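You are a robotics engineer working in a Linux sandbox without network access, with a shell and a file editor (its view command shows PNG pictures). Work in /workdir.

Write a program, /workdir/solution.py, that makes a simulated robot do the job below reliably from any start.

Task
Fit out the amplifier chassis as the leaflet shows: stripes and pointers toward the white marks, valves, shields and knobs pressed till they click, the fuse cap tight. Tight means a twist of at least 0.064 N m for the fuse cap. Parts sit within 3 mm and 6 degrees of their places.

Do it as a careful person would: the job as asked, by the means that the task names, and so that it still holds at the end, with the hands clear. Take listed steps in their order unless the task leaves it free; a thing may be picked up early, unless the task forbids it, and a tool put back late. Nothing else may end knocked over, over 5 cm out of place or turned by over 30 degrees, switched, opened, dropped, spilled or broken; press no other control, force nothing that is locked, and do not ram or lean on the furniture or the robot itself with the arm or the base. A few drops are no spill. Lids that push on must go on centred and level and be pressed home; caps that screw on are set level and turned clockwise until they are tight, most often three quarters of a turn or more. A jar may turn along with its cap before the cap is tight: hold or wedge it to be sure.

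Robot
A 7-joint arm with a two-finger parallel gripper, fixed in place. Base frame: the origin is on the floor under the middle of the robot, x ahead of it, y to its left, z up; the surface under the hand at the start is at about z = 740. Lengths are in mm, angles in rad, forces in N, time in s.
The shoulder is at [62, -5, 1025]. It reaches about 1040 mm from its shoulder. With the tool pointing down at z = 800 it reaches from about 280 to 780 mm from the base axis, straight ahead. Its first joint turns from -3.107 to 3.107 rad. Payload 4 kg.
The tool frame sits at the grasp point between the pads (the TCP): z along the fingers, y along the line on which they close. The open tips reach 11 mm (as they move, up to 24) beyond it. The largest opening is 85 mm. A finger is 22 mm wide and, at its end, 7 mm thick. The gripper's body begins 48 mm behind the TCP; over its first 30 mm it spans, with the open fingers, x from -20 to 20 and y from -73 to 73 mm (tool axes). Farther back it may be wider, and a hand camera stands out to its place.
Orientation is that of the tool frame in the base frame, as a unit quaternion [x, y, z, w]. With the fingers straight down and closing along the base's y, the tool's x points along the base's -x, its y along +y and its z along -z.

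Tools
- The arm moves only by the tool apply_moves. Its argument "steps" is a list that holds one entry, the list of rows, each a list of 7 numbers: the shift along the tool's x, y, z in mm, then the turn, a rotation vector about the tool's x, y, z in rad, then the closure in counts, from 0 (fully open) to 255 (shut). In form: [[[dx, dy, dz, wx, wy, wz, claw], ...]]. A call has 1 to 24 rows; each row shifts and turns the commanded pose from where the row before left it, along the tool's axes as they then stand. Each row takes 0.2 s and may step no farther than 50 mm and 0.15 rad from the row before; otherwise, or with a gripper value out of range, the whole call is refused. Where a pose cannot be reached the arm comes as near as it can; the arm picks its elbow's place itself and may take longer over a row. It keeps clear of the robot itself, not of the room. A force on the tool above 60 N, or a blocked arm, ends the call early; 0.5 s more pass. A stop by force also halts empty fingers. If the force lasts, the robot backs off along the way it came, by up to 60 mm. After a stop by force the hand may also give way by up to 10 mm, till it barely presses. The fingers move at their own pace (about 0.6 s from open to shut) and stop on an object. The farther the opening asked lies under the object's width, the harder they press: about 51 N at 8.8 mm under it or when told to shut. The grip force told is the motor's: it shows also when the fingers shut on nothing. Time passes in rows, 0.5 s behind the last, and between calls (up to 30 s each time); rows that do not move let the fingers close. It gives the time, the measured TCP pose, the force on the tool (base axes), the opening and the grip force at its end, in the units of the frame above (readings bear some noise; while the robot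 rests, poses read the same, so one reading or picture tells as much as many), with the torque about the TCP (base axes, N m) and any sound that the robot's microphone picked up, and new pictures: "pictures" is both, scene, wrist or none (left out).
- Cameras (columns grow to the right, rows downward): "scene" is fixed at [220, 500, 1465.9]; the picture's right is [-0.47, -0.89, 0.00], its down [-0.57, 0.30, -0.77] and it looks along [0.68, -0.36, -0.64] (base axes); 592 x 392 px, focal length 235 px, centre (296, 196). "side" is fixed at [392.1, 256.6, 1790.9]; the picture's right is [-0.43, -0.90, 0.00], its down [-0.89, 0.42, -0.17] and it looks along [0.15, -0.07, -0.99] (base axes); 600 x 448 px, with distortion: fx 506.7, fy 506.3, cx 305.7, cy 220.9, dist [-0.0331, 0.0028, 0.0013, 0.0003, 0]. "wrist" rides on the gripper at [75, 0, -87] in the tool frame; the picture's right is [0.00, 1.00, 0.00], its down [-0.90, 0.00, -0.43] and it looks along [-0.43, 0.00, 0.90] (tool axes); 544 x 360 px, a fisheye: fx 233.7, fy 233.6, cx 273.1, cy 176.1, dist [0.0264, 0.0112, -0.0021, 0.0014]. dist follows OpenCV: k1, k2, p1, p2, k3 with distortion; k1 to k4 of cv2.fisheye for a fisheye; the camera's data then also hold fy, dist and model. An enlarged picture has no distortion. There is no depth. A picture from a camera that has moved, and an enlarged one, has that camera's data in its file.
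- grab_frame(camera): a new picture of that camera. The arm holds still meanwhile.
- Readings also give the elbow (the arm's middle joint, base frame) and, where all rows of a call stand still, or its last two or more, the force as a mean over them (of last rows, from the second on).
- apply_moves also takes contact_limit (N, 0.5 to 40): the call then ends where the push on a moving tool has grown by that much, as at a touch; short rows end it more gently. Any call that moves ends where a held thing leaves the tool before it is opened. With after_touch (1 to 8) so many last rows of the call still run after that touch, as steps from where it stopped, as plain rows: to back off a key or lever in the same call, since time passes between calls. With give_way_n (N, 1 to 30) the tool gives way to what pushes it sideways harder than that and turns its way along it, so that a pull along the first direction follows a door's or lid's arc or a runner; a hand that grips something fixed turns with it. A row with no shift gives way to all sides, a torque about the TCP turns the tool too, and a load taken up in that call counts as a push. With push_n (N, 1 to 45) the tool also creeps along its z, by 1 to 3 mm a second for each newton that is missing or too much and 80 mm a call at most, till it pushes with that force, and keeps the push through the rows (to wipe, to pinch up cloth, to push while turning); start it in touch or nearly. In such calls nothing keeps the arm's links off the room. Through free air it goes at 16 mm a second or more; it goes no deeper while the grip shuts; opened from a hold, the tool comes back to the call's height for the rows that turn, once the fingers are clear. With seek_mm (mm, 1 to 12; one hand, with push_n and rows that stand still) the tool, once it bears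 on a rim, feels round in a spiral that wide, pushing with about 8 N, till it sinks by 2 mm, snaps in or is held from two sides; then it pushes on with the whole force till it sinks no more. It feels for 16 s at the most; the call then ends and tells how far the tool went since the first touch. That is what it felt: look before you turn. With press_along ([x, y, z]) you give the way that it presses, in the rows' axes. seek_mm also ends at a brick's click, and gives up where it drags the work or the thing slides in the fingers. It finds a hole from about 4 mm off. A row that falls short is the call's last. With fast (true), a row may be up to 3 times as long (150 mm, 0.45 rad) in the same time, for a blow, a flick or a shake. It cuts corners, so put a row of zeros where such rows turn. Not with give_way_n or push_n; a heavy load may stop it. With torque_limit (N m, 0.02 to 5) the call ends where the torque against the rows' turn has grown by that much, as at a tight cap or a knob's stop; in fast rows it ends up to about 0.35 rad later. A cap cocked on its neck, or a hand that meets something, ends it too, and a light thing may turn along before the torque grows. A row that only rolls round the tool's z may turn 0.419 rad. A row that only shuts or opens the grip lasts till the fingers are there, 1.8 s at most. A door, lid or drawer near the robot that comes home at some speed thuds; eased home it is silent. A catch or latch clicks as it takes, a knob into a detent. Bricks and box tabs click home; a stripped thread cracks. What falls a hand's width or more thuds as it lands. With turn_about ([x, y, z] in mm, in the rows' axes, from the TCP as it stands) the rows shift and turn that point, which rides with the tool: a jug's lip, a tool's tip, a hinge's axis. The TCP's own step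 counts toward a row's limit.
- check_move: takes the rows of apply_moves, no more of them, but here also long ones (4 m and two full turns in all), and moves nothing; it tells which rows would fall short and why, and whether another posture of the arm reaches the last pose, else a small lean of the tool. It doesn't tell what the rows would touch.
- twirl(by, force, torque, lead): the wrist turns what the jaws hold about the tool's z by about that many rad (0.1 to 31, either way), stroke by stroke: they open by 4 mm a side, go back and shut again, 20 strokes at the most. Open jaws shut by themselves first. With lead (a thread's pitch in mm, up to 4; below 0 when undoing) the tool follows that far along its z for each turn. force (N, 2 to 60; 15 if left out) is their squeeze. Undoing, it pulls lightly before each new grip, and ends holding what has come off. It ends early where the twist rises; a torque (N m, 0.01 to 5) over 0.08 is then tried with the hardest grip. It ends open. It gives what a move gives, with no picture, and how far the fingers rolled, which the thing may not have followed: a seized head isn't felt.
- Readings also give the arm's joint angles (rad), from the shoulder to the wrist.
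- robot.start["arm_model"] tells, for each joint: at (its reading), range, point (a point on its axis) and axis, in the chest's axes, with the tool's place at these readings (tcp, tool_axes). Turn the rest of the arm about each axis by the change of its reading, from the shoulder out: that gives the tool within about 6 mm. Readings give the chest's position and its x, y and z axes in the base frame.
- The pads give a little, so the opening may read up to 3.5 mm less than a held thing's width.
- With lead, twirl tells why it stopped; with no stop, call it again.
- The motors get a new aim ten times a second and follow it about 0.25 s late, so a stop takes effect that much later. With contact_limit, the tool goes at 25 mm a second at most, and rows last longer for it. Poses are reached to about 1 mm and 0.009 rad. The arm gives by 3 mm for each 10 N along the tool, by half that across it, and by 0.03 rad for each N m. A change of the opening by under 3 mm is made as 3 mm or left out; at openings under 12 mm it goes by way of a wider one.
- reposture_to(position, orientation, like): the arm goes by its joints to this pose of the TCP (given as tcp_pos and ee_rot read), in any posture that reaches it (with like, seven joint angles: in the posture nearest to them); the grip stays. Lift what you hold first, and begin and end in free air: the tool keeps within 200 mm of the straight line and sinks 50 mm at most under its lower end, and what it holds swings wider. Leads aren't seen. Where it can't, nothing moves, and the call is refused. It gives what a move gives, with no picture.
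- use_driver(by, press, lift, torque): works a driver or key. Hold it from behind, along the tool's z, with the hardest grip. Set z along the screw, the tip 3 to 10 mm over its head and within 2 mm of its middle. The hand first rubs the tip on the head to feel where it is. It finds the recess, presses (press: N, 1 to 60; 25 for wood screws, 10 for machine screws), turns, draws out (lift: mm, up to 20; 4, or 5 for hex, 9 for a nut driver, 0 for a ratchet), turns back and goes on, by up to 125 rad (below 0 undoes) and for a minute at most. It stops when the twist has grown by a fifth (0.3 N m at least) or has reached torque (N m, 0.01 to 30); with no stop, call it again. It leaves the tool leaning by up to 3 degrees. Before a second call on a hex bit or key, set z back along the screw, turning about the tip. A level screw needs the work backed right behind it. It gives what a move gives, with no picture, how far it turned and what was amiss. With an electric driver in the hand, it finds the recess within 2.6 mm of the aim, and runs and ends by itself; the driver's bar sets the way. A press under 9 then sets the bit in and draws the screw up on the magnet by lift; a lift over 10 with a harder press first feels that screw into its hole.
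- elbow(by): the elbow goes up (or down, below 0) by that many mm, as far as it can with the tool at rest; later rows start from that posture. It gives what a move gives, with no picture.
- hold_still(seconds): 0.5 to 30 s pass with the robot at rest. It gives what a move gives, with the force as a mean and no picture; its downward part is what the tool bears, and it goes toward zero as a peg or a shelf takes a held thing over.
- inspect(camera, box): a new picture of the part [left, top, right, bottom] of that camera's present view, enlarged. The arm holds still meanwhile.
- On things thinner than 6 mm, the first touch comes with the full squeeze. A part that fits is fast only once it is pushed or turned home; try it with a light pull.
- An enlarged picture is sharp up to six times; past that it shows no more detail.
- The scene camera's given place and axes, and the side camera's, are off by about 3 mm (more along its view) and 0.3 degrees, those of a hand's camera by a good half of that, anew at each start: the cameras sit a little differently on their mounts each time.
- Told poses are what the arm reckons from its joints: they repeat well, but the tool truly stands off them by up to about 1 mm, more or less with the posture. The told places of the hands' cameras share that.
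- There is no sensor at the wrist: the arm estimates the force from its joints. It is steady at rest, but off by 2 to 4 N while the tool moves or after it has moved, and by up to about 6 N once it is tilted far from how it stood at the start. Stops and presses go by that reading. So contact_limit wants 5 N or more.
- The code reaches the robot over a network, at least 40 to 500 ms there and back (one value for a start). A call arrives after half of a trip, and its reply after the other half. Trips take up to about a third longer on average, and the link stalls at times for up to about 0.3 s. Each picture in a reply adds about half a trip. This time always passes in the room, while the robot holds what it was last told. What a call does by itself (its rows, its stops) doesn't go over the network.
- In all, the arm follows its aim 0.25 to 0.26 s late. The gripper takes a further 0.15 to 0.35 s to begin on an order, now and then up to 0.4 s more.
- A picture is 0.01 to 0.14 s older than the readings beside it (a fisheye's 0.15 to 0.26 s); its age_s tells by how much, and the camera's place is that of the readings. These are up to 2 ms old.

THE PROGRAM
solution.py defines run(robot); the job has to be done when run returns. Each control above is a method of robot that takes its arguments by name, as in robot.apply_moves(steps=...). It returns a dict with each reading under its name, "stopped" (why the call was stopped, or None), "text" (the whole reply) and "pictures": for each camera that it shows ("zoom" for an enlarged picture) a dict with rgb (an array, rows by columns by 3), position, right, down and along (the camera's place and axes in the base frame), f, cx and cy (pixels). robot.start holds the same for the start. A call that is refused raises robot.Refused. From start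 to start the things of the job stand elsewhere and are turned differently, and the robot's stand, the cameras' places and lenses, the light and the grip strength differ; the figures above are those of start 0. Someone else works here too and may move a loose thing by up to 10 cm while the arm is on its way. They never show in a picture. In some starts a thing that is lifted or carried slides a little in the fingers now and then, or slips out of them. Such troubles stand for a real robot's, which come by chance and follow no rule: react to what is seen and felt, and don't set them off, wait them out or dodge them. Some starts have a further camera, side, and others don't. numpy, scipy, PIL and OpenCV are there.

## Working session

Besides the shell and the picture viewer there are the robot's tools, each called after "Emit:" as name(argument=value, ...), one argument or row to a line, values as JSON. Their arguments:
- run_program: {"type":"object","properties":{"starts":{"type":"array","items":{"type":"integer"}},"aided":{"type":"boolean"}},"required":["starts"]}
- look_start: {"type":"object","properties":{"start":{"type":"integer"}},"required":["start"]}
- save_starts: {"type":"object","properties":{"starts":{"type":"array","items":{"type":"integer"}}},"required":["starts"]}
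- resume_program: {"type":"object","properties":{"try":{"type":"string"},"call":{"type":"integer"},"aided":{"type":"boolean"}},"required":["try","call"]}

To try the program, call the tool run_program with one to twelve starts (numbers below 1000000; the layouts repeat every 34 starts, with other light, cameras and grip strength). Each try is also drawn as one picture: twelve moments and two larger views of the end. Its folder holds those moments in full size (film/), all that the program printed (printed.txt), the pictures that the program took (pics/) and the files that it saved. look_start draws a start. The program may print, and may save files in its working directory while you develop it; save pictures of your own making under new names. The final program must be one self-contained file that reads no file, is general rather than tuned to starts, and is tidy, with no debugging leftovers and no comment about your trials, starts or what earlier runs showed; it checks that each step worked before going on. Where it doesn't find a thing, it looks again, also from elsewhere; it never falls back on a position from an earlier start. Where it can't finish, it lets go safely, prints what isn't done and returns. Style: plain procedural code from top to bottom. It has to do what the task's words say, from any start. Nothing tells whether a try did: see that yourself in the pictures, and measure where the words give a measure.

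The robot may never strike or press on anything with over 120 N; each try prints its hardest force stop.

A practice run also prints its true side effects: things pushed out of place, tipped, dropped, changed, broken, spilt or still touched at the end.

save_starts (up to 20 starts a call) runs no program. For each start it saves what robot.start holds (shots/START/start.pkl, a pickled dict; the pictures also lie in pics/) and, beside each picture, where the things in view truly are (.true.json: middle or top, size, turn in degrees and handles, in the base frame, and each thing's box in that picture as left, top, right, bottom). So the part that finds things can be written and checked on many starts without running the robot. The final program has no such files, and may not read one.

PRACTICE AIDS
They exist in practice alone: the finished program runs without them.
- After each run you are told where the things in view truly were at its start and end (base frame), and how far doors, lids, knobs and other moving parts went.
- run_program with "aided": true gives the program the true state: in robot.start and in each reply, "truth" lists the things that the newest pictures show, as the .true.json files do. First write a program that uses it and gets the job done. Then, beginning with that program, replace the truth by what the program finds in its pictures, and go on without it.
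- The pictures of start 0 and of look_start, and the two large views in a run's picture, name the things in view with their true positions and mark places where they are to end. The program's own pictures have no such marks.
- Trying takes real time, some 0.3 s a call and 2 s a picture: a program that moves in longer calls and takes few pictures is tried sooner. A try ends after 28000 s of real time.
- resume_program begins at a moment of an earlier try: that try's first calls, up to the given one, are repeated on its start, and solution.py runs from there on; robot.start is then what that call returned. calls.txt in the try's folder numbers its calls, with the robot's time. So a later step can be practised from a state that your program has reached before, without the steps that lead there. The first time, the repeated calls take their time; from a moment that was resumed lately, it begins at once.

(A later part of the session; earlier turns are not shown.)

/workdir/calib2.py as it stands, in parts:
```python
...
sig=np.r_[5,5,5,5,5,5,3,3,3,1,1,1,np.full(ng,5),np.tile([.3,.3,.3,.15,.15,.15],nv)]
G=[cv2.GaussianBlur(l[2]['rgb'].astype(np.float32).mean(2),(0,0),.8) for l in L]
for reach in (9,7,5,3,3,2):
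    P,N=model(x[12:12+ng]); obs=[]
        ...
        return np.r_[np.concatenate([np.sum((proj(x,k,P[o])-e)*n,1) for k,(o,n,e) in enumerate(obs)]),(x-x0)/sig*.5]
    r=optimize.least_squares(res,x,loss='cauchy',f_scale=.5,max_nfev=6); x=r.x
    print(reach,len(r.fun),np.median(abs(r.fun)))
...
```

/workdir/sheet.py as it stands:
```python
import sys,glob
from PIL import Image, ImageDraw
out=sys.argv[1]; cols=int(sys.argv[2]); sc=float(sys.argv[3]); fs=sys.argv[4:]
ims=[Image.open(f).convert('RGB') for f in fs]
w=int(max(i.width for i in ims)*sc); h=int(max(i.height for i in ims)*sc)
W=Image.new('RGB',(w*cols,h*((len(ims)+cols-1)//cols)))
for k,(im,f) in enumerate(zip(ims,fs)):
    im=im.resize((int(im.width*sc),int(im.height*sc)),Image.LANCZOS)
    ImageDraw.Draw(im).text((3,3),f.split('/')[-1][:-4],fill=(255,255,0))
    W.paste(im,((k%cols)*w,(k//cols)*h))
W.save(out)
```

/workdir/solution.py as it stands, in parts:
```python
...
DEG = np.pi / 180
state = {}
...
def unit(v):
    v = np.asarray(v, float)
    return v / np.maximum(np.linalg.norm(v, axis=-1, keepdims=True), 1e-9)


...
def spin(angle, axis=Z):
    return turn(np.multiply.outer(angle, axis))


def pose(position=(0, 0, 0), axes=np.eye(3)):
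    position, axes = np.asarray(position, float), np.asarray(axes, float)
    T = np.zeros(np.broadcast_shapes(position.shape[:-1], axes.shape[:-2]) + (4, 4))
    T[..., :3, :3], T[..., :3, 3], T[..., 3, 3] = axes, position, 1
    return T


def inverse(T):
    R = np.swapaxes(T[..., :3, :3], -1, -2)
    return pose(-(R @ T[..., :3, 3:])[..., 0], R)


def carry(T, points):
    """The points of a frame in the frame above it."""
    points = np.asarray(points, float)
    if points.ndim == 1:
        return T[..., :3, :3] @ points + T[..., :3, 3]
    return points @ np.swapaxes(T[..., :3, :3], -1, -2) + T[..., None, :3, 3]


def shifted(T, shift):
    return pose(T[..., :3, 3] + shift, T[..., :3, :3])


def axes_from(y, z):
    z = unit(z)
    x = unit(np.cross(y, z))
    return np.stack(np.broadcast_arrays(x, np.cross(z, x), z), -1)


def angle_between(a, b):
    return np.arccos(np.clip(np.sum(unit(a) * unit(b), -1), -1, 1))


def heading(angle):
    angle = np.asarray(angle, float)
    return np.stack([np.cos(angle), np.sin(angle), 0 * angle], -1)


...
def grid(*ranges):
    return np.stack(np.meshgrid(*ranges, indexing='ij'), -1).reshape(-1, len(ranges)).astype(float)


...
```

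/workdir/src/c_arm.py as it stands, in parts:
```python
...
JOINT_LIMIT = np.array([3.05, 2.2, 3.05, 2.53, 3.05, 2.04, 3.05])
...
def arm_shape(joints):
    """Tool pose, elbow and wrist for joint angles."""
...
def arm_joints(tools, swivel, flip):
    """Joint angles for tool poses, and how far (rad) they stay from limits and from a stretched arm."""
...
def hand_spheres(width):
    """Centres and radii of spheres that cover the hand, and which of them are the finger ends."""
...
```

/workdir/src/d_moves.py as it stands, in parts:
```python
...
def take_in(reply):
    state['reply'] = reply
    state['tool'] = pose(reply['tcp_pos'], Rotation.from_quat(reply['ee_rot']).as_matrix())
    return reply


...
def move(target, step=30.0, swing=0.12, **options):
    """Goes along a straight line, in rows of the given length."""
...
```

```bash
cd /workdir; python3 - <<'EOF'
s=open('calib2.py').read()
s=s.replace("for reach in (9,7,5,3,3,2):","for it,reach in enumerate((18,16,14,12,10,8,8,8,6,5,4,3,3,2)):\n    sig[12:12+ng]=.1 if it<5 else 5")
s=s.replace("f_scale=.5,max_nfev=6","f_scale=max(.5,reach/4),max_nfev=6").replace("oz=16.5","oz=15").replace("o0=-63","o0=-62").replace("o2=63","o2=62").replace("n1=-82","n1=-82")
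open('calib2.py','w').write(s)
EOF
time python3 calib2.py | tail -18
```

```text
3 3497 0.014386726820720959
2 3470 0.013829309868132137
chassis [-0.51 -1.3   6.65 -0.25  0.15 -1.6 ] eye [-1.41  1.45 -2.11  0.39  0.21 -0.19]
{'o0': -62.91, 'o1': -1.99, 'o2': 60.94, 'oy': 41.99, 'oz': 10.4, 'oR': 16.98, 'or_': 10.04, 'n0': -135.84, 'n1': -79.9, 'n2': -23.96, 'ny': -34.95, 'nz': 6.47, 'nR': 11.76, 'nr': 6.65, 't0': -62.91, 't1': -1.99, 't2': 60.93, 't3': 35.96, 't4': 89.92, 'ta': 22.16, 'tb': 11.9, 'tc': -56.76, 'td': -67.01, 'tw': 5.16, 'tw2': 5.13, 'hx': 169.43, 'hy': 84.49, 'hz': -1.93}
[[-0.01 -0.24 -0.35  0.07  0.01 -0.12]
 [ 0.04  0.08 -0.1  -0.02  0.    0.06]
 [-0.06 -0.18 -0.11  0.01 -0.01  0.02]
 [-0.17  0.23  0.75 -0.12 -0.06 -0.01]
 [-0.02  0.08  0.14 -0.03  0.   -0.11]
 [ 0.39  0.47 -0.84  0.    0.09 -0.01]
 [ 0.05 -0.1   0.23  0.06 -0.02  0.08]
 [ 0.32 -0.34  0.87  0.07  0.05 -0.  ]
 [ 0.07  0.45 -0.44  0.02  0.19 -0.08]
 [-0.3   0.08 -0.11 -0.07 -0.05  0.03]
 [-0.07 -0.04  0.12  0.01 -0.    0.04]
 [-0.06 -0.04  0.18 -0.02 -0.03  0.01]
 [ 0.44 -0.04 -0.16 -0.04  0.03  0.05]
 [-0.12 -0.01  0.1   0.04 -0.13 -0.04]]
real	0m16.327s
user	0m22.926s
sys	0m0.119s
```

```bash
cd /workdir
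cat > src/b_shapes.py <<'EOF'


# ---------------------------------------------------------------- what the things look like

def block(x0, x1, y0, y1, z0, z1):
    low, high = np.array([x0, y0, z0], float), np.array([x1, y1, z1], float)
    return pose((low + high) / 2), (high - low) / 2, False


def drum(radius, z0, z1, x=0, y=0):
    return pose([x, y, (z0 + z1) / 2]), np.array([radius, radius, (z1 - z0) / 2]), True


DECK = 46.0
BIG_SOCKETS = [(-63, 42), (-2, 42), (61, 42)]
SMALL_SOCKETS = [(-136, -35), (-80, -35), (-24, -35)]
SHAFTS = [(36, -35), (90, -35)]
HOLDER = (143, -35)
BIG_HOLES = [(33, 68), (33, 0), (-33, 68)]
SMALL_HOLES = [(-33, 0), (33, -68), (-33, -68)]
FUSE_BLOCK = (-33, -80)
LEAN = 27 * DEG

SOLIDS = {
    'rectifier': [drum(10.5, 0, 10), drum(16.5, 10, 34), drum(17, 34, 50), drum(19.5, 50, 80), drum(14, 80, 103)],
    'power': [drum(10.5, 0, 10), drum(16, 10, 32), drum(14.5, 32, 88)],
    'preamp': [drum(6.5, 0, 7), drum(10.5, 7, 53), drum(6, 53, 61)],
    'shield': [drum(13.5, 0, 65)],
    'fuse': [drum(3.15, 0, 32)],
    'cap': [drum(9.5, 0, 18)],
    'knob': [drum(9.5, 0, 3.5), drum(7, 3.5, 14), block(-4.5, 4.5, -6, 12, 12, 20), block(-2.8, 2.8, -13, -6, 4, 20),
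             block(-1, 1, -19, -13, 4, 20)],
    'chassis': [block(-170, 170, -85, 85, -DECK, 0), block(-167, -107, 10, 74, 0, 52), block(107, 167, 10, 74, 0, 52)]
               + [drum(17, 0, 12, *at) for at in BIG_SOCKETS] + [drum(11.8, 0, 8, *at) for at in SMALL_SOCKETS]
               + [drum(3, 0, 14, *at) for at in SHAFTS] + [drum(9, 0, 14, *HOLDER), drum(6, 14, 20, *HOLDER)],
    'rack': [block(-67.5, 67.5, -105, 105, 0, 8), block(-60, 60, -95, 95, 0, 20)],
    'board': [block(-67.5, 67.5, -115, 115, 0, 8), block(-45.5, -20.5, -92.5, -67.5, 8, 18)],
    'leaflet': [(pose([0, 148.5 * np.sin(LEAN), 148.5 * np.cos(LEAN)], spin(-LEAN, X)), np.array([215, 8, 153]), False),
                block(-215, 215, 60, 200, 0, 130), block(-900, 900, 170, 300, 0, 190)],
}


def solids_of(thing):
    shapes = thing.get('solids') or SOLIDS[thing['kind']]
    return [(thing['pose'] @ T, half, is_round) for T, half, is_round in shapes]


def scene_solids(*left_out):
    """The table and everything known to be on it."""
    solids = [block(-2000, 2000, -2000, 2000, 0, state['table'])]
    for thing in state['things']:
        if thing['pose'] is not None and not any(thing is other for other in left_out + (state['held'],)):
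            solids += solids_of(thing)
    return solids


def distance(points, solid):
    """Signed distance of points from a box or a cylinder."""
    T, half, is_round = solid
    x, y, z = np.moveaxis(abs((points - T[:3, 3]) @ T[:3, :3]), -1, 0)
    if is_round:
        x, z = np.hypot(x, y) - half[0], z - half[2]
        return np.hypot(np.maximum(x, 0), np.maximum(z, 0)) + np.minimum(np.maximum(x, z), 0)
    x, y, z = x - half[0], y - half[1], z - half[2]
    outside = np.sqrt(np.maximum(x, 0) ** 2 + np.maximum(y, 0) ** 2 + np.maximum(z, 0) ** 2)
    return outside + np.minimum(np.maximum(np.maximum(x, y), z), 0)


def clearance(frames, centres, radii, solids, enough=30.0):
    """For each frame, the least gap between spheres that ride on it and the solids."""
    gaps = np.full(len(frames), enough)
    cells = np.unique(np.round(centres / 45), axis=0, return_inverse=True)[1].ravel()
    for cell in range(cells.max() + 1):
        own, size = centres[cells == cell], radii[cells == cell]
        middle = own.mean(0)
        extent = (np.linalg.norm(own - middle, axis=1) + size).max()
        middles = carry(frames, middle)
        for solid in solids:
            near = np.flatnonzero((distance(middles, solid) - extent < gaps) & (gaps > -3))
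            if len(near):
                gaps[near] = np.minimum(gaps[near], (distance(carry(frames[near], own), solid) - size).min(1))
    return gaps


def skin(kind):
    """Points on the surface of a part."""
    points = []
    for T, half, is_round in SOLIDS[kind]:
        levels = np.linspace(-1, 1, int(half[2] / 4) + 2)
        if is_round:
            ring = grid(np.arange(16) * np.pi / 8, levels)
            points.append(carry(T, (heading(ring[:, 0]) + ring[:, 1:] * Z) * half))
        else:
            points.append(carry(T, grid((-1, 1), (-1, 1), levels) * half))
    return np.vstack(points)
EOF
cat >> src/c_arm.py <<'EOF'


def load_spheres(width):
    """The hand together with the part in it."""
    centres, radii, _ = hand_spheres(width)
    if state['held'] is not None:
        points = carry(state['grip'], skin(state['held']['kind']))
        centres, radii = np.vstack([centres, points]), np.r_[radii, np.zeros(len(points))]
    return centres, radii


def arm_clearance(joints, solids):
    """The least gap between the arm's links and the solids, and between the hand and the arm's own column."""
    tools, elbow, wrist = arm_shape(joints)
    t = np.linspace(0, 1, 7)[:, None, None]
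    links = np.concatenate([elbow + t * (wrist - elbow), elbow + 0.6 * t * (state['shoulder'] - elbow)])
    gaps = np.min([distance(links, solid).min(0) for solid in solids], 0) - 58
    column = drum(60, 0, state['shoulder'][2] + 70, *state['shoulder'][:2])
    return np.minimum(gaps, distance(wrist + t * (tools[:, :3, 3] - wrist), column).min(0) - 110)


def best_joints(tools, solids, rise=0.0, near=None):
    """For each tool pose the best posture that also reaches it raised by rise, and that posture's merit.

    The merit is 0 at best and -inf where there is no such posture.
    """
    best, merit = np.zeros((len(tools), 7)), np.full(len(tools), -np.inf)
    for swivel, flip in grid((0, 0.45, -0.45, 0.9, -0.9), (1, -1)):
        joints, slack = arm_joints(tools, swivel, flip)
        if rise:
            raised, spare = arm_joints(shifted(tools, rise * Z), swivel, flip)
            slack = np.where(abs(raised - joints).max(1) < 0.9, np.minimum(slack, spare), -1)
        score = -0.6 * abs(swivel) - 4 * np.maximum(0.3 - slack, 0)
        if near is not None:
            score = score - 0.15 * abs(joints - near).sum(1)
        better = np.flatnonzero((slack > 0.06) & (score > merit))
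        if len(better):
            better = better[arm_clearance(joints[better], solids) > 12]
            best[better], merit[better] = joints[better], score[better]
    return best, merit
EOF
cat >> src/d_moves.py <<'EOF'


def joints_now():
    return np.array(state['reply']['joint angles'])


def way_clearance(a, b, spheres, solids):
    path = a + np.linspace(0, 1, int(abs(b - a).max() / 0.025) + 2)[:, None] * (b - a)
    return np.minimum(clearance(arm_shape(path)[0], *spheres, solids), arm_clearance(path, solids))


def raised_joints(joints, rise):
    """The posture with the wrist that much higher, and drawn in where the arm is too short for it."""
    tool, _, wrist = arm_shape(joints)
    reach = wrist[0] + rise * Z - state['shoulder']
    longest = max(715, np.linalg.norm(wrist[0] - state['shoulder']))
    flat = np.hypot(reach[0], reach[1])
    pull = min(0, np.sqrt(max(longest ** 2 - reach[2] ** 2, 0)) - flat)
    raised = joints.copy()
    tool = shifted(tool, rise * Z + pull * unit(reach * (1, 1, 0)))
    options = [arm_joints(tool, joints[2], flip)[0][0] for flip in (1, -1)]
    option = min(options, key=lambda q: abs(q - joints).sum())
    raised[:4] = option[:4]
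    if abs(option - joints).max() < 1.2:
        raised = option
    return np.clip(raised, 0.03 - JOINT_LIMIT, JOINT_LIMIT - 0.03)


def plan_way(goal):
    """Postures that lead to the goal through free air, or None."""
    spheres, solids, start = load_spheres(state['reply']['gripper_width']), scene_solids(), joints_now()
    need = min(22.0, *(way_clearance(q, q, spheres, solids)[0] - 2 for q in (start, goal)))
    routes = [[start, goal]]
    for rise in (50, 110, 190, 300, 420):
        up, over = raised_joints(start, rise), raised_joints(goal, rise)
        routes += [[start, up, goal], [start, over, goal], [start, up, over, goal]]
    for route in routes:
        for a, b in zip(route, route[1:]):
            gaps = way_clearance(a, b, spheres, solids)
            t = np.linspace(0, 1, len(gaps))
            afar = np.minimum(*(abs(a + t[:, None] * (b - a) - end).max(1) for end in (start, goal)))
            if (gaps < np.minimum(need + 40 * afar, 22)).any():
                break
        else:
            return route
    return None


def travel(target, joints):
    """Takes the tool through free air to a pose, in the given posture. Tells whether it got there."""
    route = plan_way(joints)
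    if route is None:
        return False
    stops = []
    for a, b in zip(route, route[1:]):
        n = int(abs((b - a) * (1, 1, 0.7, 1, 0.7, 1, 0.3)).max() / 1.3) + 1
        stops += [a + (b - a) * (i + 1) / n for i in range(n)]
    for stop in stops:
        T = target if stop is stops[-1] else arm_shape(stop)[0][0]
        try:
            take_in(state['robot'].reposture_to(position=T[:3, 3].tolist(), like=stop.tolist(),
                                                orientation=Rotation.from_matrix(T[:3, :3]).as_quat().tolist()))
        except state['robot'].Refused:
            return False
    return np.linalg.norm(state['tool'][:3, 3] - target[:3, 3]) < 6


def travel_to_any(tools, merit, rise=0.0, margin=15.0):
    """Goes to the best of these tool poses that can be reached. Tells which one, or None."""
    solids = scene_solids()
    joints, ease = best_joints(tools, solids, rise, joints_now())
    merit = merit + ease
    order = np.argsort(-merit)[:np.isfinite(merit).sum()]
    if len(order):
        order = order[clearance(tools[order], *load_spheres(state['reply']['gripper_width']), solids) > margin]
    for i in order[:6]:
        if travel(tools[i], joints[i]):
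            return i
    return None
EOF
cat > src/e_camera.py <<'EOF'


# ---------------------------------------------------------------- taking pictures

def camera_pose(picture):
    u, _, v = np.linalg.svd(np.stack([picture['right'], picture['down'], picture['along']], 1))
    return pose(picture['position'], u @ v)


def project(view, points):
    local = (points - view['camera'][:3, 3]) @ view['camera'][:3, :3]
    return local[..., :2] / np.maximum(local[..., 2:], 1) * view['f'] + view['centre']


def snap(point, size):
    """An enlarged picture from the hand's camera, about size mm across at the point."""
    lens = state['lens']
    local = carry(inverse(state['tool'] @ state['eye']), point)
    off = angle_between(local, Z)
    off *= 1 + sum(k * off ** (2 * i + 2) for i, k in enumerate(lens['dist']))
    middle = lens['f'] * off * unit(local[:2]) + (lens['cx'], lens['cy'])
    half = max(lens['f'] * np.arctan(size / 2 / np.linalg.norm(local)), 25)
    limit = np.array(lens['rgb'].shape[1::-1])
    middle = np.clip(middle, 10, limit - 10)
    box = np.r_[np.maximum(middle - half, 0), np.minimum(middle + half, limit)]
    picture = state['robot'].inspect(camera='wrist', box=[int(v) for v in box])['pictures']['zoom']
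    return make_view(picture, state['reply']['gripper_width'])


def make_view(picture, width):
    told = camera_pose(picture)
    view = dict(told=told, tool=told @ inverse(state['eye']), camera=told @ state['eye_fix'], width=width,
                f=picture['f'], centre=np.array([picture['cx'], picture['cy']]), rgb=picture['rgb'].astype(np.float32))
    return view


def look(point, toward, far, size):
    """Puts the camera about that far from the point, in about that direction, and takes a picture; or None."""
    toward = unit(toward)
    frame = axes_from(Y if abs(toward[1]) < 0.9 else X, toward)
    options = grid((1, 1.25, 1.6), (0, 1, 2, 3, 4), np.arange(12) * 30 * DEG, np.array([-6, 6, 16]) * DEG, (-0.3, 0, 0.3))
    scale, side, roll, pitch, skew = options.T
    rays = unit(toward + 0.25 * (side > 0)[:, None] * heading(side * np.pi / 2) @ frame.T)
    R = axes_from(heading(roll) @ frame.T, -rays) @ spin(skew, X) @ spin(pitch, Y)
    tools = pose(point + (far * scale)[:, None] * rays - R @ state['eye'][:3, 3], R)
    merit = -4 * (scale - 1) - 0.9 * (side > 0) - abs(skew) - abs(pitch - 6 * DEG)
    if travel_to_any(tools, merit) is None:
        return None
    return snap(point, size)
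EOF
cat > dev.py <<'EOF'

import pickle,time
np.set_printoptions(precision=2,suppress=True,linewidth=150)
def show(tag):
    r=state['reply']; extra=[l for l in r['text'].split('\n') if not l.startswith(('time_s','tcp_pos','ee_rot','ft_','gripper_w','grasp_f','joint','elbow','chest','mean force'))]
    print(tag,'t',r['time_s'],r['tcp_pos'],'F',r['ft_force'],'w',r['gripper_width'],r['stopped'],extra)
def begin(robot):
    state.update(robot=robot,opening=85,things=[],held=None,table=740.,eye_fix=np.eye(4),lens=robot.start['pictures']['wrist'])
    take_in(robot.start)
    state['shoulder']=np.array(robot.start['chest position'])+robot.start['arm_model']['point'][0][0]*X
    state['eye']=inverse(state['tool'])@camera_pose(state['lens'])
KINDS={'amplifier chassis':'chassis','power valve':'power','rectifier valve':'rectifier','preamp valve':'preamp','valve shield':'shield','pointer knob':'knob','fuse cap':'cap','cartridge fuse':'fuse','shield board':'board','valve rack':'rack','amplifier leaflet':'leaflet'}
EOF
cat > body.py <<'EOF'
def run(robot):
    begin(robot)
    log=dict(start={k:v for k,v in robot.start.items() if k!='pictures'},eye=state['eye'],shots=[]); truth={}
    insp=robot.inspect
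    class W:
        Refused=robot.Refused
        def __getattr__(s,n): return getattr(robot,n)
        def inspect(s,**k):
            r=insp(**k); log['shots'].append([None,r['pictures']['zoom'],state['reply']['gripper_width']])
            for t in r.get('truth') or state['reply'].get('truth') or []:
                if t['name'] in KINDS: truth[(KINDS[t['name']],tuple(t['centre']))]=t
            return r
    state['robot']=W()
    for t in robot.start['truth']:
        if t['name'] in KINDS: truth[(KINDS[t['name']],tuple(t['centre']))]=t
    def tag(x): log['shots'][-1][0]=x
    move(shifted(state['tool'],(1160-state['tool'][2,3])*Z))
    state['things']=[dict(kind='x',pose=np.eye(4),solids=[block(-2000,2000,-2000,2000,0,1030)])]
    for az in (-55,-18,18,55):
        P=np.r_[600*heading(az*DEG)[:2],740]
        v=look(P,Z-0.2*heading(az*DEG),470,700)
        if v: tag(('wide',az))
        else: print('no wide',az)
    r=robot.grab_frame(camera='wrist')
    th=[]
    for (k,c),t in truth.items():
        c=np.array(c); R=spin(t['yaw']*DEG)
        if k=='chassis': th.append(dict(kind=k,pose=pose([c[0],c[1],786],R)))
        elif k in('rack','board'): th.append(dict(kind=k,pose=pose([c[0],c[1],740],R)))
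        elif k=='leaflet': th.append(dict(kind=k,pose=pose(np.array([c[0],c[1],740])-96*R[:,1],R)))
        else: th.append(dict(kind=k,pose=np.eye(4),solids=[drum(35,740,t['foot_top_z'][1],c[0],c[1])]))
    state['things']=th
    got={t['kind']:t for t in th}
    if not all(k in got for k in('chassis','rack','board','leaflet')): print('missing',list(got))
    C=got['chassis']['pose']
    for i,(x,d) in enumerate(((-80,-.5*C[:3,0]),(80,.5*C[:3,0]),(0,-.6*C[:3,1]))):
        if look(carry(C,[x,0,0.]),Z+d,290,230): tag(('chassis',i))
    B=got['board']['pose']; K=got['rack']['pose']
    for name,P in (('rack',carry(K,[50,0,10.])),('board',carry(B,[0,0,10.]))):
        for i,d in enumerate((0*Z,.5*B[:3,0]-.3*B[:3,1],.5*B[:3,1],-.5*B[:3,0]-.3*B[:3,1])):
            if look(P,Z+d,380,300 if name=='rack' else 400): tag((name,i))
    for (k,c),t in list(truth.items()):
        if k in('chassis','rack','board','leaflet'): continue
        if k in('power','preamp','rectifier') and t['tilt']==0 and np.random.rand()>.12: continue
        if k in('fuse','cap','knob','shield') and t['tilt'] in(0,90) and np.random.rand()>.35: continue
        a=np.random.rand()*6.28
        for i in range(3):
            v=look(np.array(c)+np.random.randn(3)*2,Z+.55*heading(a+i*2.1),220,max(t['size'])+45)
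            if v: tag((k,c,i))
            else: print('no view',k,c,i)
    log['truth']=truth
    pickle.dump(log,open('log.pkl','wb')); print(len(log['shots']),'shots')
EOF
cat > mk.sh <<'EOF'
cat src/*.py dev.py ${1:-body.py} > solution.py
EOF
sh mk.sh; cp body.py gather.py
```

```text
(no output)
```

Emit:
run_program(
  starts=[0,3],
  aided=true,
)

```text
start 0: the program crashed; ended at 37 s after 16 calls; force stops 0; side effects: none; picture: runs/011_start0/film.png
truly, at the start (base frame, mm): amplifier chassis middle [658.0, 188.0, 789.0], turned -92.0 degrees; power valve middle [660.0, 442.0, 793.0], turned -90.0 degrees; power valve middle [617.0, 375.0, 755.0], turned -94.0 degrees; rectifier valve middle [728.0, 442.0, 800.0], turned -90.0 degrees; preamp valve middle [660.0, 508.0, 783.0], turned -90.0 degrees; valve shield middle [621.0, -39.0, 761.0], turned 109.0 degrees; preamp valve middle [670.0, 382.0, 764.0], turned -110.0 degrees; valve shield middle [540.0, -104.0, 760.0], turned 180.0 degrees; preamp valve middle [592.0, 442.0, 783.0], turned -90.0 degrees; valve shield middle [757.0, -40.0, 761.0], turned 18.0 degrees; pointer knob middle [531.0, -153.0, 752.0], turned -123.0 degrees; pointer knob middle [654.0, -165.0, 752.0], turned -23.0 degrees; fuse cap middle [747.0, -162.0, 749.0], turned 66.0 degrees; shield board middle [660.0, -85.0, 749.0], turned -90.0 degrees
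truly, at the end (base frame, mm): amplifier chassis middle [658.0, 188.0, 789.0], turned -92.0 degrees; cartridge fuse middle [580.0, -52.0, 764.0], turned -90.0 degrees; power valve middle [660.0, 442.0, 793.0], turned -90.0 degrees; power valve middle [617.0, 375.0, 755.0], turned -94.0 degrees; rectifier valve middle [728.0, 442.0, 800.0], turned -90.0 degrees; preamp valve middle [660.0, 508.0, 783.0], turned -90.0 degrees; valve shield middle [621.0, -39.0, 761.0], turned 109.0 degrees; preamp valve middle [670.0, 382.0, 764.0], turned -110.0 degrees; valve shield middle [540.0, -104.0, 760.0], turned 180.0 degrees; preamp valve middle [592.0, 442.0, 783.0], turned -90.0 degrees; valve shield middle [757.0, -40.0, 761.0], turned 18.0 degrees; pointer knob middle [531.0, -153.0, 752.0], turned -123.0 degrees; pointer knob middle [654.0, -165.0, 752.0], turned -23.0 degrees; fuse cap middle [747.0, -162.0, 749.0], turned 66.0 degrees; valve rack middle [660.0, 475.0, 750.0], turned -90.0 degrees; amplifier leaflet middle [898.0, 229.0, 873.0], turned -89.0 degrees
missing ['chassis', 'power', 'rectifier', 'preamp', 'shield', 'knob', 'cap', 'board', 'fuse']
Traceback (most recent call last):
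  File "solution.py", line 493, in run
    B=got['board']['pose']; K=got['rack']['pose']
                              ~~~^^^^^^^^
KeyError: 'rack'

start 3: the program ran to its end; ended at 104 s after 61 calls; force stops 0; side effects: none; picture: runs/011_start3/film.png
truly, at the start (base frame, mm): amplifier chassis middle [640.0, 55.0, 789.0], turned 90.0 degrees; power valve middle [640.0, -192.0, 793.0], turned 90.0 degrees; power valve middle [572.0, -258.0, 793.0], turned 90.0 degrees; rectifier valve middle [572.0, -192.0, 800.0], turned 90.0 degrees; preamp valve middle [592.0, -134.0, 750.0], turned 69.0 degrees; valve shield middle [674.0, 344.0, 761.0], turned 163.0 degrees; preamp valve middle [708.0, -258.0, 783.0], turned 90.0 degrees; valve shield middle [770.0, 474.0, 754.0], turned -125.0 degrees; preamp valve middle [708.0, -192.0, 783.0], turned 90.0 degrees; valve shield middle [630.0, 396.0, 761.0], turned 82.0 degrees; pointer knob middle [578.0, 398.0, 758.0], turned 168.0 degrees; pointer knob middle [529.0, 375.0, 758.0], turned -125.0 degrees; fuse cap middle [772.0, 341.0, 749.0], turned 93.0 degrees; amplifier leaflet middle [380.0, 94.0, 873.0], turned 90.0 degrees; valve rack middle [640.0, -225.0, 750.0], turned 90.0 degrees
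truly, at the end (base frame, mm): amplifier chassis middle [640.0, 55.0, 789.0], turned 90.0 degrees; cartridge fuse middle [720.0, 302.0, 764.0], turned 90.0 degrees; power valve middle [640.0, -192.0, 793.0], turned 90.0 degrees; power valve middle [572.0, -258.0, 793.0], turned 90.0 degrees; rectifier valve middle [572.0, -192.0, 800.0], turned 90.0 degrees; preamp valve middle [592.0, -134.0, 750.0], turned 69.0 degrees; valve shield middle [674.0, 344.0, 761.0], turned 163.0 degrees; preamp valve middle [708.0, -258.0, 783.0], turned 90.0 degrees; valve shield middle [770.0, 474.0, 754.0], turned -125.0 degrees; preamp valve middle [708.0, -192.0, 783.0], turned 90.0 degrees; valve shield middle [630.0, 396.0, 761.0], turned 82.0 degrees; pointer knob middle [578.0, 398.0, 758.0], turned 168.0 degrees; pointer knob middle [529.0, 375.0, 758.0], turned -125.0 degrees; fuse cap middle [772.0, 341.0, 749.0], turned 93.0 degrees; shield board middle [640.0, 335.0, 749.0], turned 90.0 degrees; amplifier leaflet middle [380.0, 94.0, 873.0], turned 90.0 degrees
26 shots
```

```bash
cd /workdir
F=(runs/011_start3/pics/*zoom.png); python3 sheet.py tmp/a.png 6 0.55 "${F[@]:0:24}"
python3 - <<'EOF'
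s=open('/workdir/gather.py').read()
s=s.replace("        if v: tag(('wide',az))\n","        if v:\n            tag(('wide',az))\n            for t in robot.grab_frame(camera='wrist' if abs(az)<30 else 'side')['truth']:\n                if t['name'] in KINDS: truth[(KINDS[t['name']],tuple(t['centre']))]=t\n")
s=s.replace("    r=robot.grab_frame(camera='wrist')\n","""    have={k for k,c in truth}
    P=lambda k:[np.array(c) for kk,c in truth if kk==k]
    for k,at in (('rack',np.mean(P('power')+P('preamp')+P('rectifier'),0)),('board',np.mean(P('shield')+P('knob'),0)),('leaflet',P('chassis')[0]),('fuse',np.mean(P('shield')+P('knob'),0))):
        if k not in {k for k,c in truth}:
            if look(at,Z,430,600): tag(('extra',k))
            for t in robot.grab_frame(camera='wrist')['truth']:
                if t['name'] in KINDS: truth[(KINDS[t['name']],tuple(t['centre']))]=t
""")
open('/workdir/gather.py','w').write(s)
EOF
sh mk.sh gather.py
```

```text
(no output)
```

View /workdir/tmp/a.png

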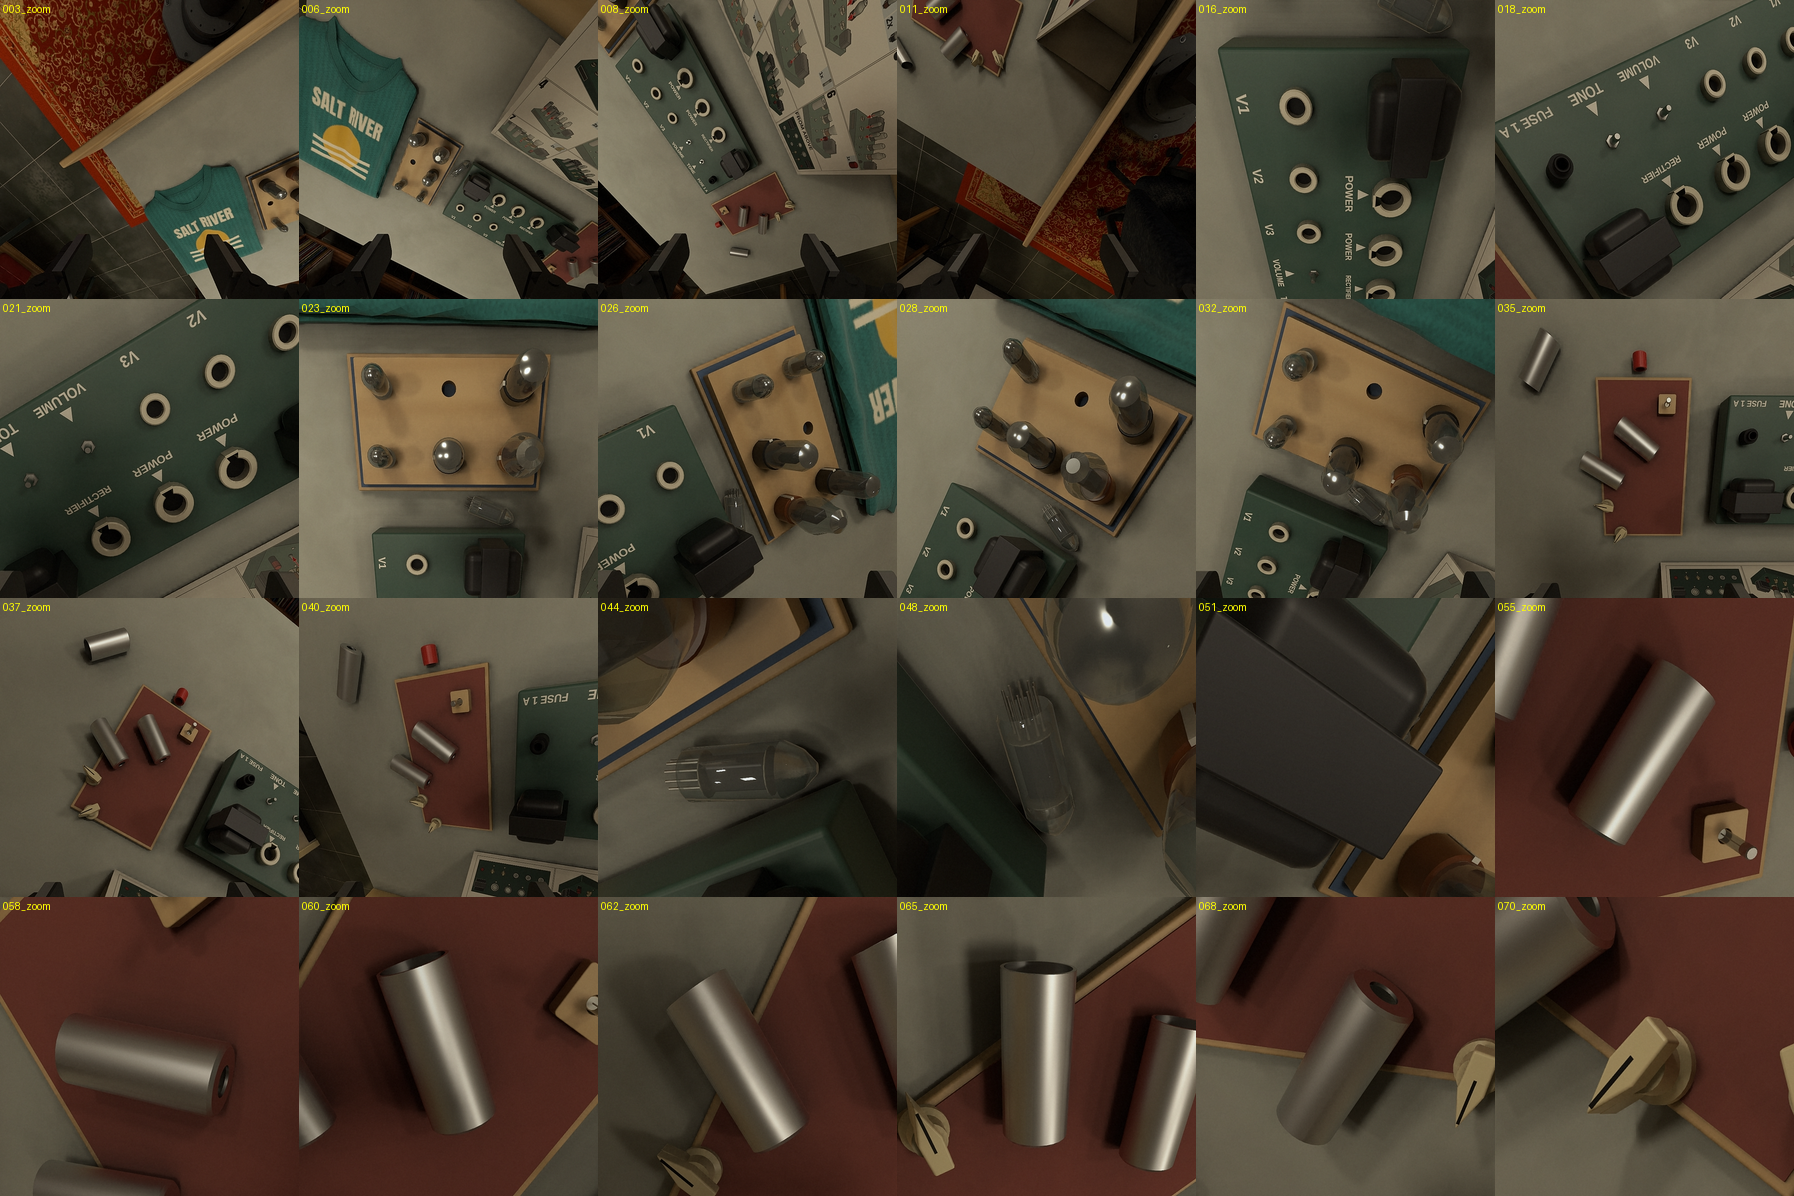

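```bash
cd /workdir; python3 - <<'EOF'
s=open('src/e_camera.py').read()
s=s.replace('''def look(point, toward, far, size):
''','''def hidden(points, eyes, solids, first=1.0):
    """Which points are behind a solid, seen from the eyes."""
    steps = np.array([0, 1, 2, 3.5, 5, 7, 10, 14, 19, 25, 32, 40, 50, 62, 76, 92, 110]) + first
    way = eyes - points
    steps = np.minimum(steps[:, None, None], np.linalg.norm(way, axis=-1, keepdims=True))
    samples = points + steps * unit(way)
    middle = samples.reshape(-1, 3).mean(0)
    extent = np.linalg.norm(samples - middle, axis=-1).max()
    behind = np.zeros(samples.shape[1], bool)
    for solid in solids:
        if distance(middle, solid) < extent:
            behind |= distance(samples, solid).min(0) < -0.6
    return behind


def look(point, toward, far, size, subject=None):
''')
s=s.replace('''    if travel_to_any(tools, merit) is None:''','''    if subject is not None:
        spots, others = carry(subject['pose'], skin(subject['kind'])[::5]), scene_solids(subject)[1:]
        for way in range(5):
            merit[side == way] -= 3 * hidden(spots, point + far * rays[side == way][0], others, 4).mean()
    if travel_to_any(tools, merit) is None:''')
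open('src/e_camera.py','w').write(s)
s=open('gather.py').read()
s=s.replace("""            v=look(np.array(c)+np.random.randn(3)*2,Z+.55*heading(a+i*2.1),220,max(t['size'])+45)""","""            for tr in range(8):
                d=Z+.55*(1-tr*.08)*heading(a+i*2.1+tr*.4*(-1)**tr)
                if not hidden(np.array([c],float),np.array(c)+200*d,solids_of(got['chassis'])+solids_of(got['leaflet']),5)[0]: break
            v=look(np.array(c)+np.random.randn(3)*2,d,220,max(t['size'])+45)""")
open('gather.py','w').write(s)
EOF
sh mk.sh gather.py
```

```text
(no output)
```

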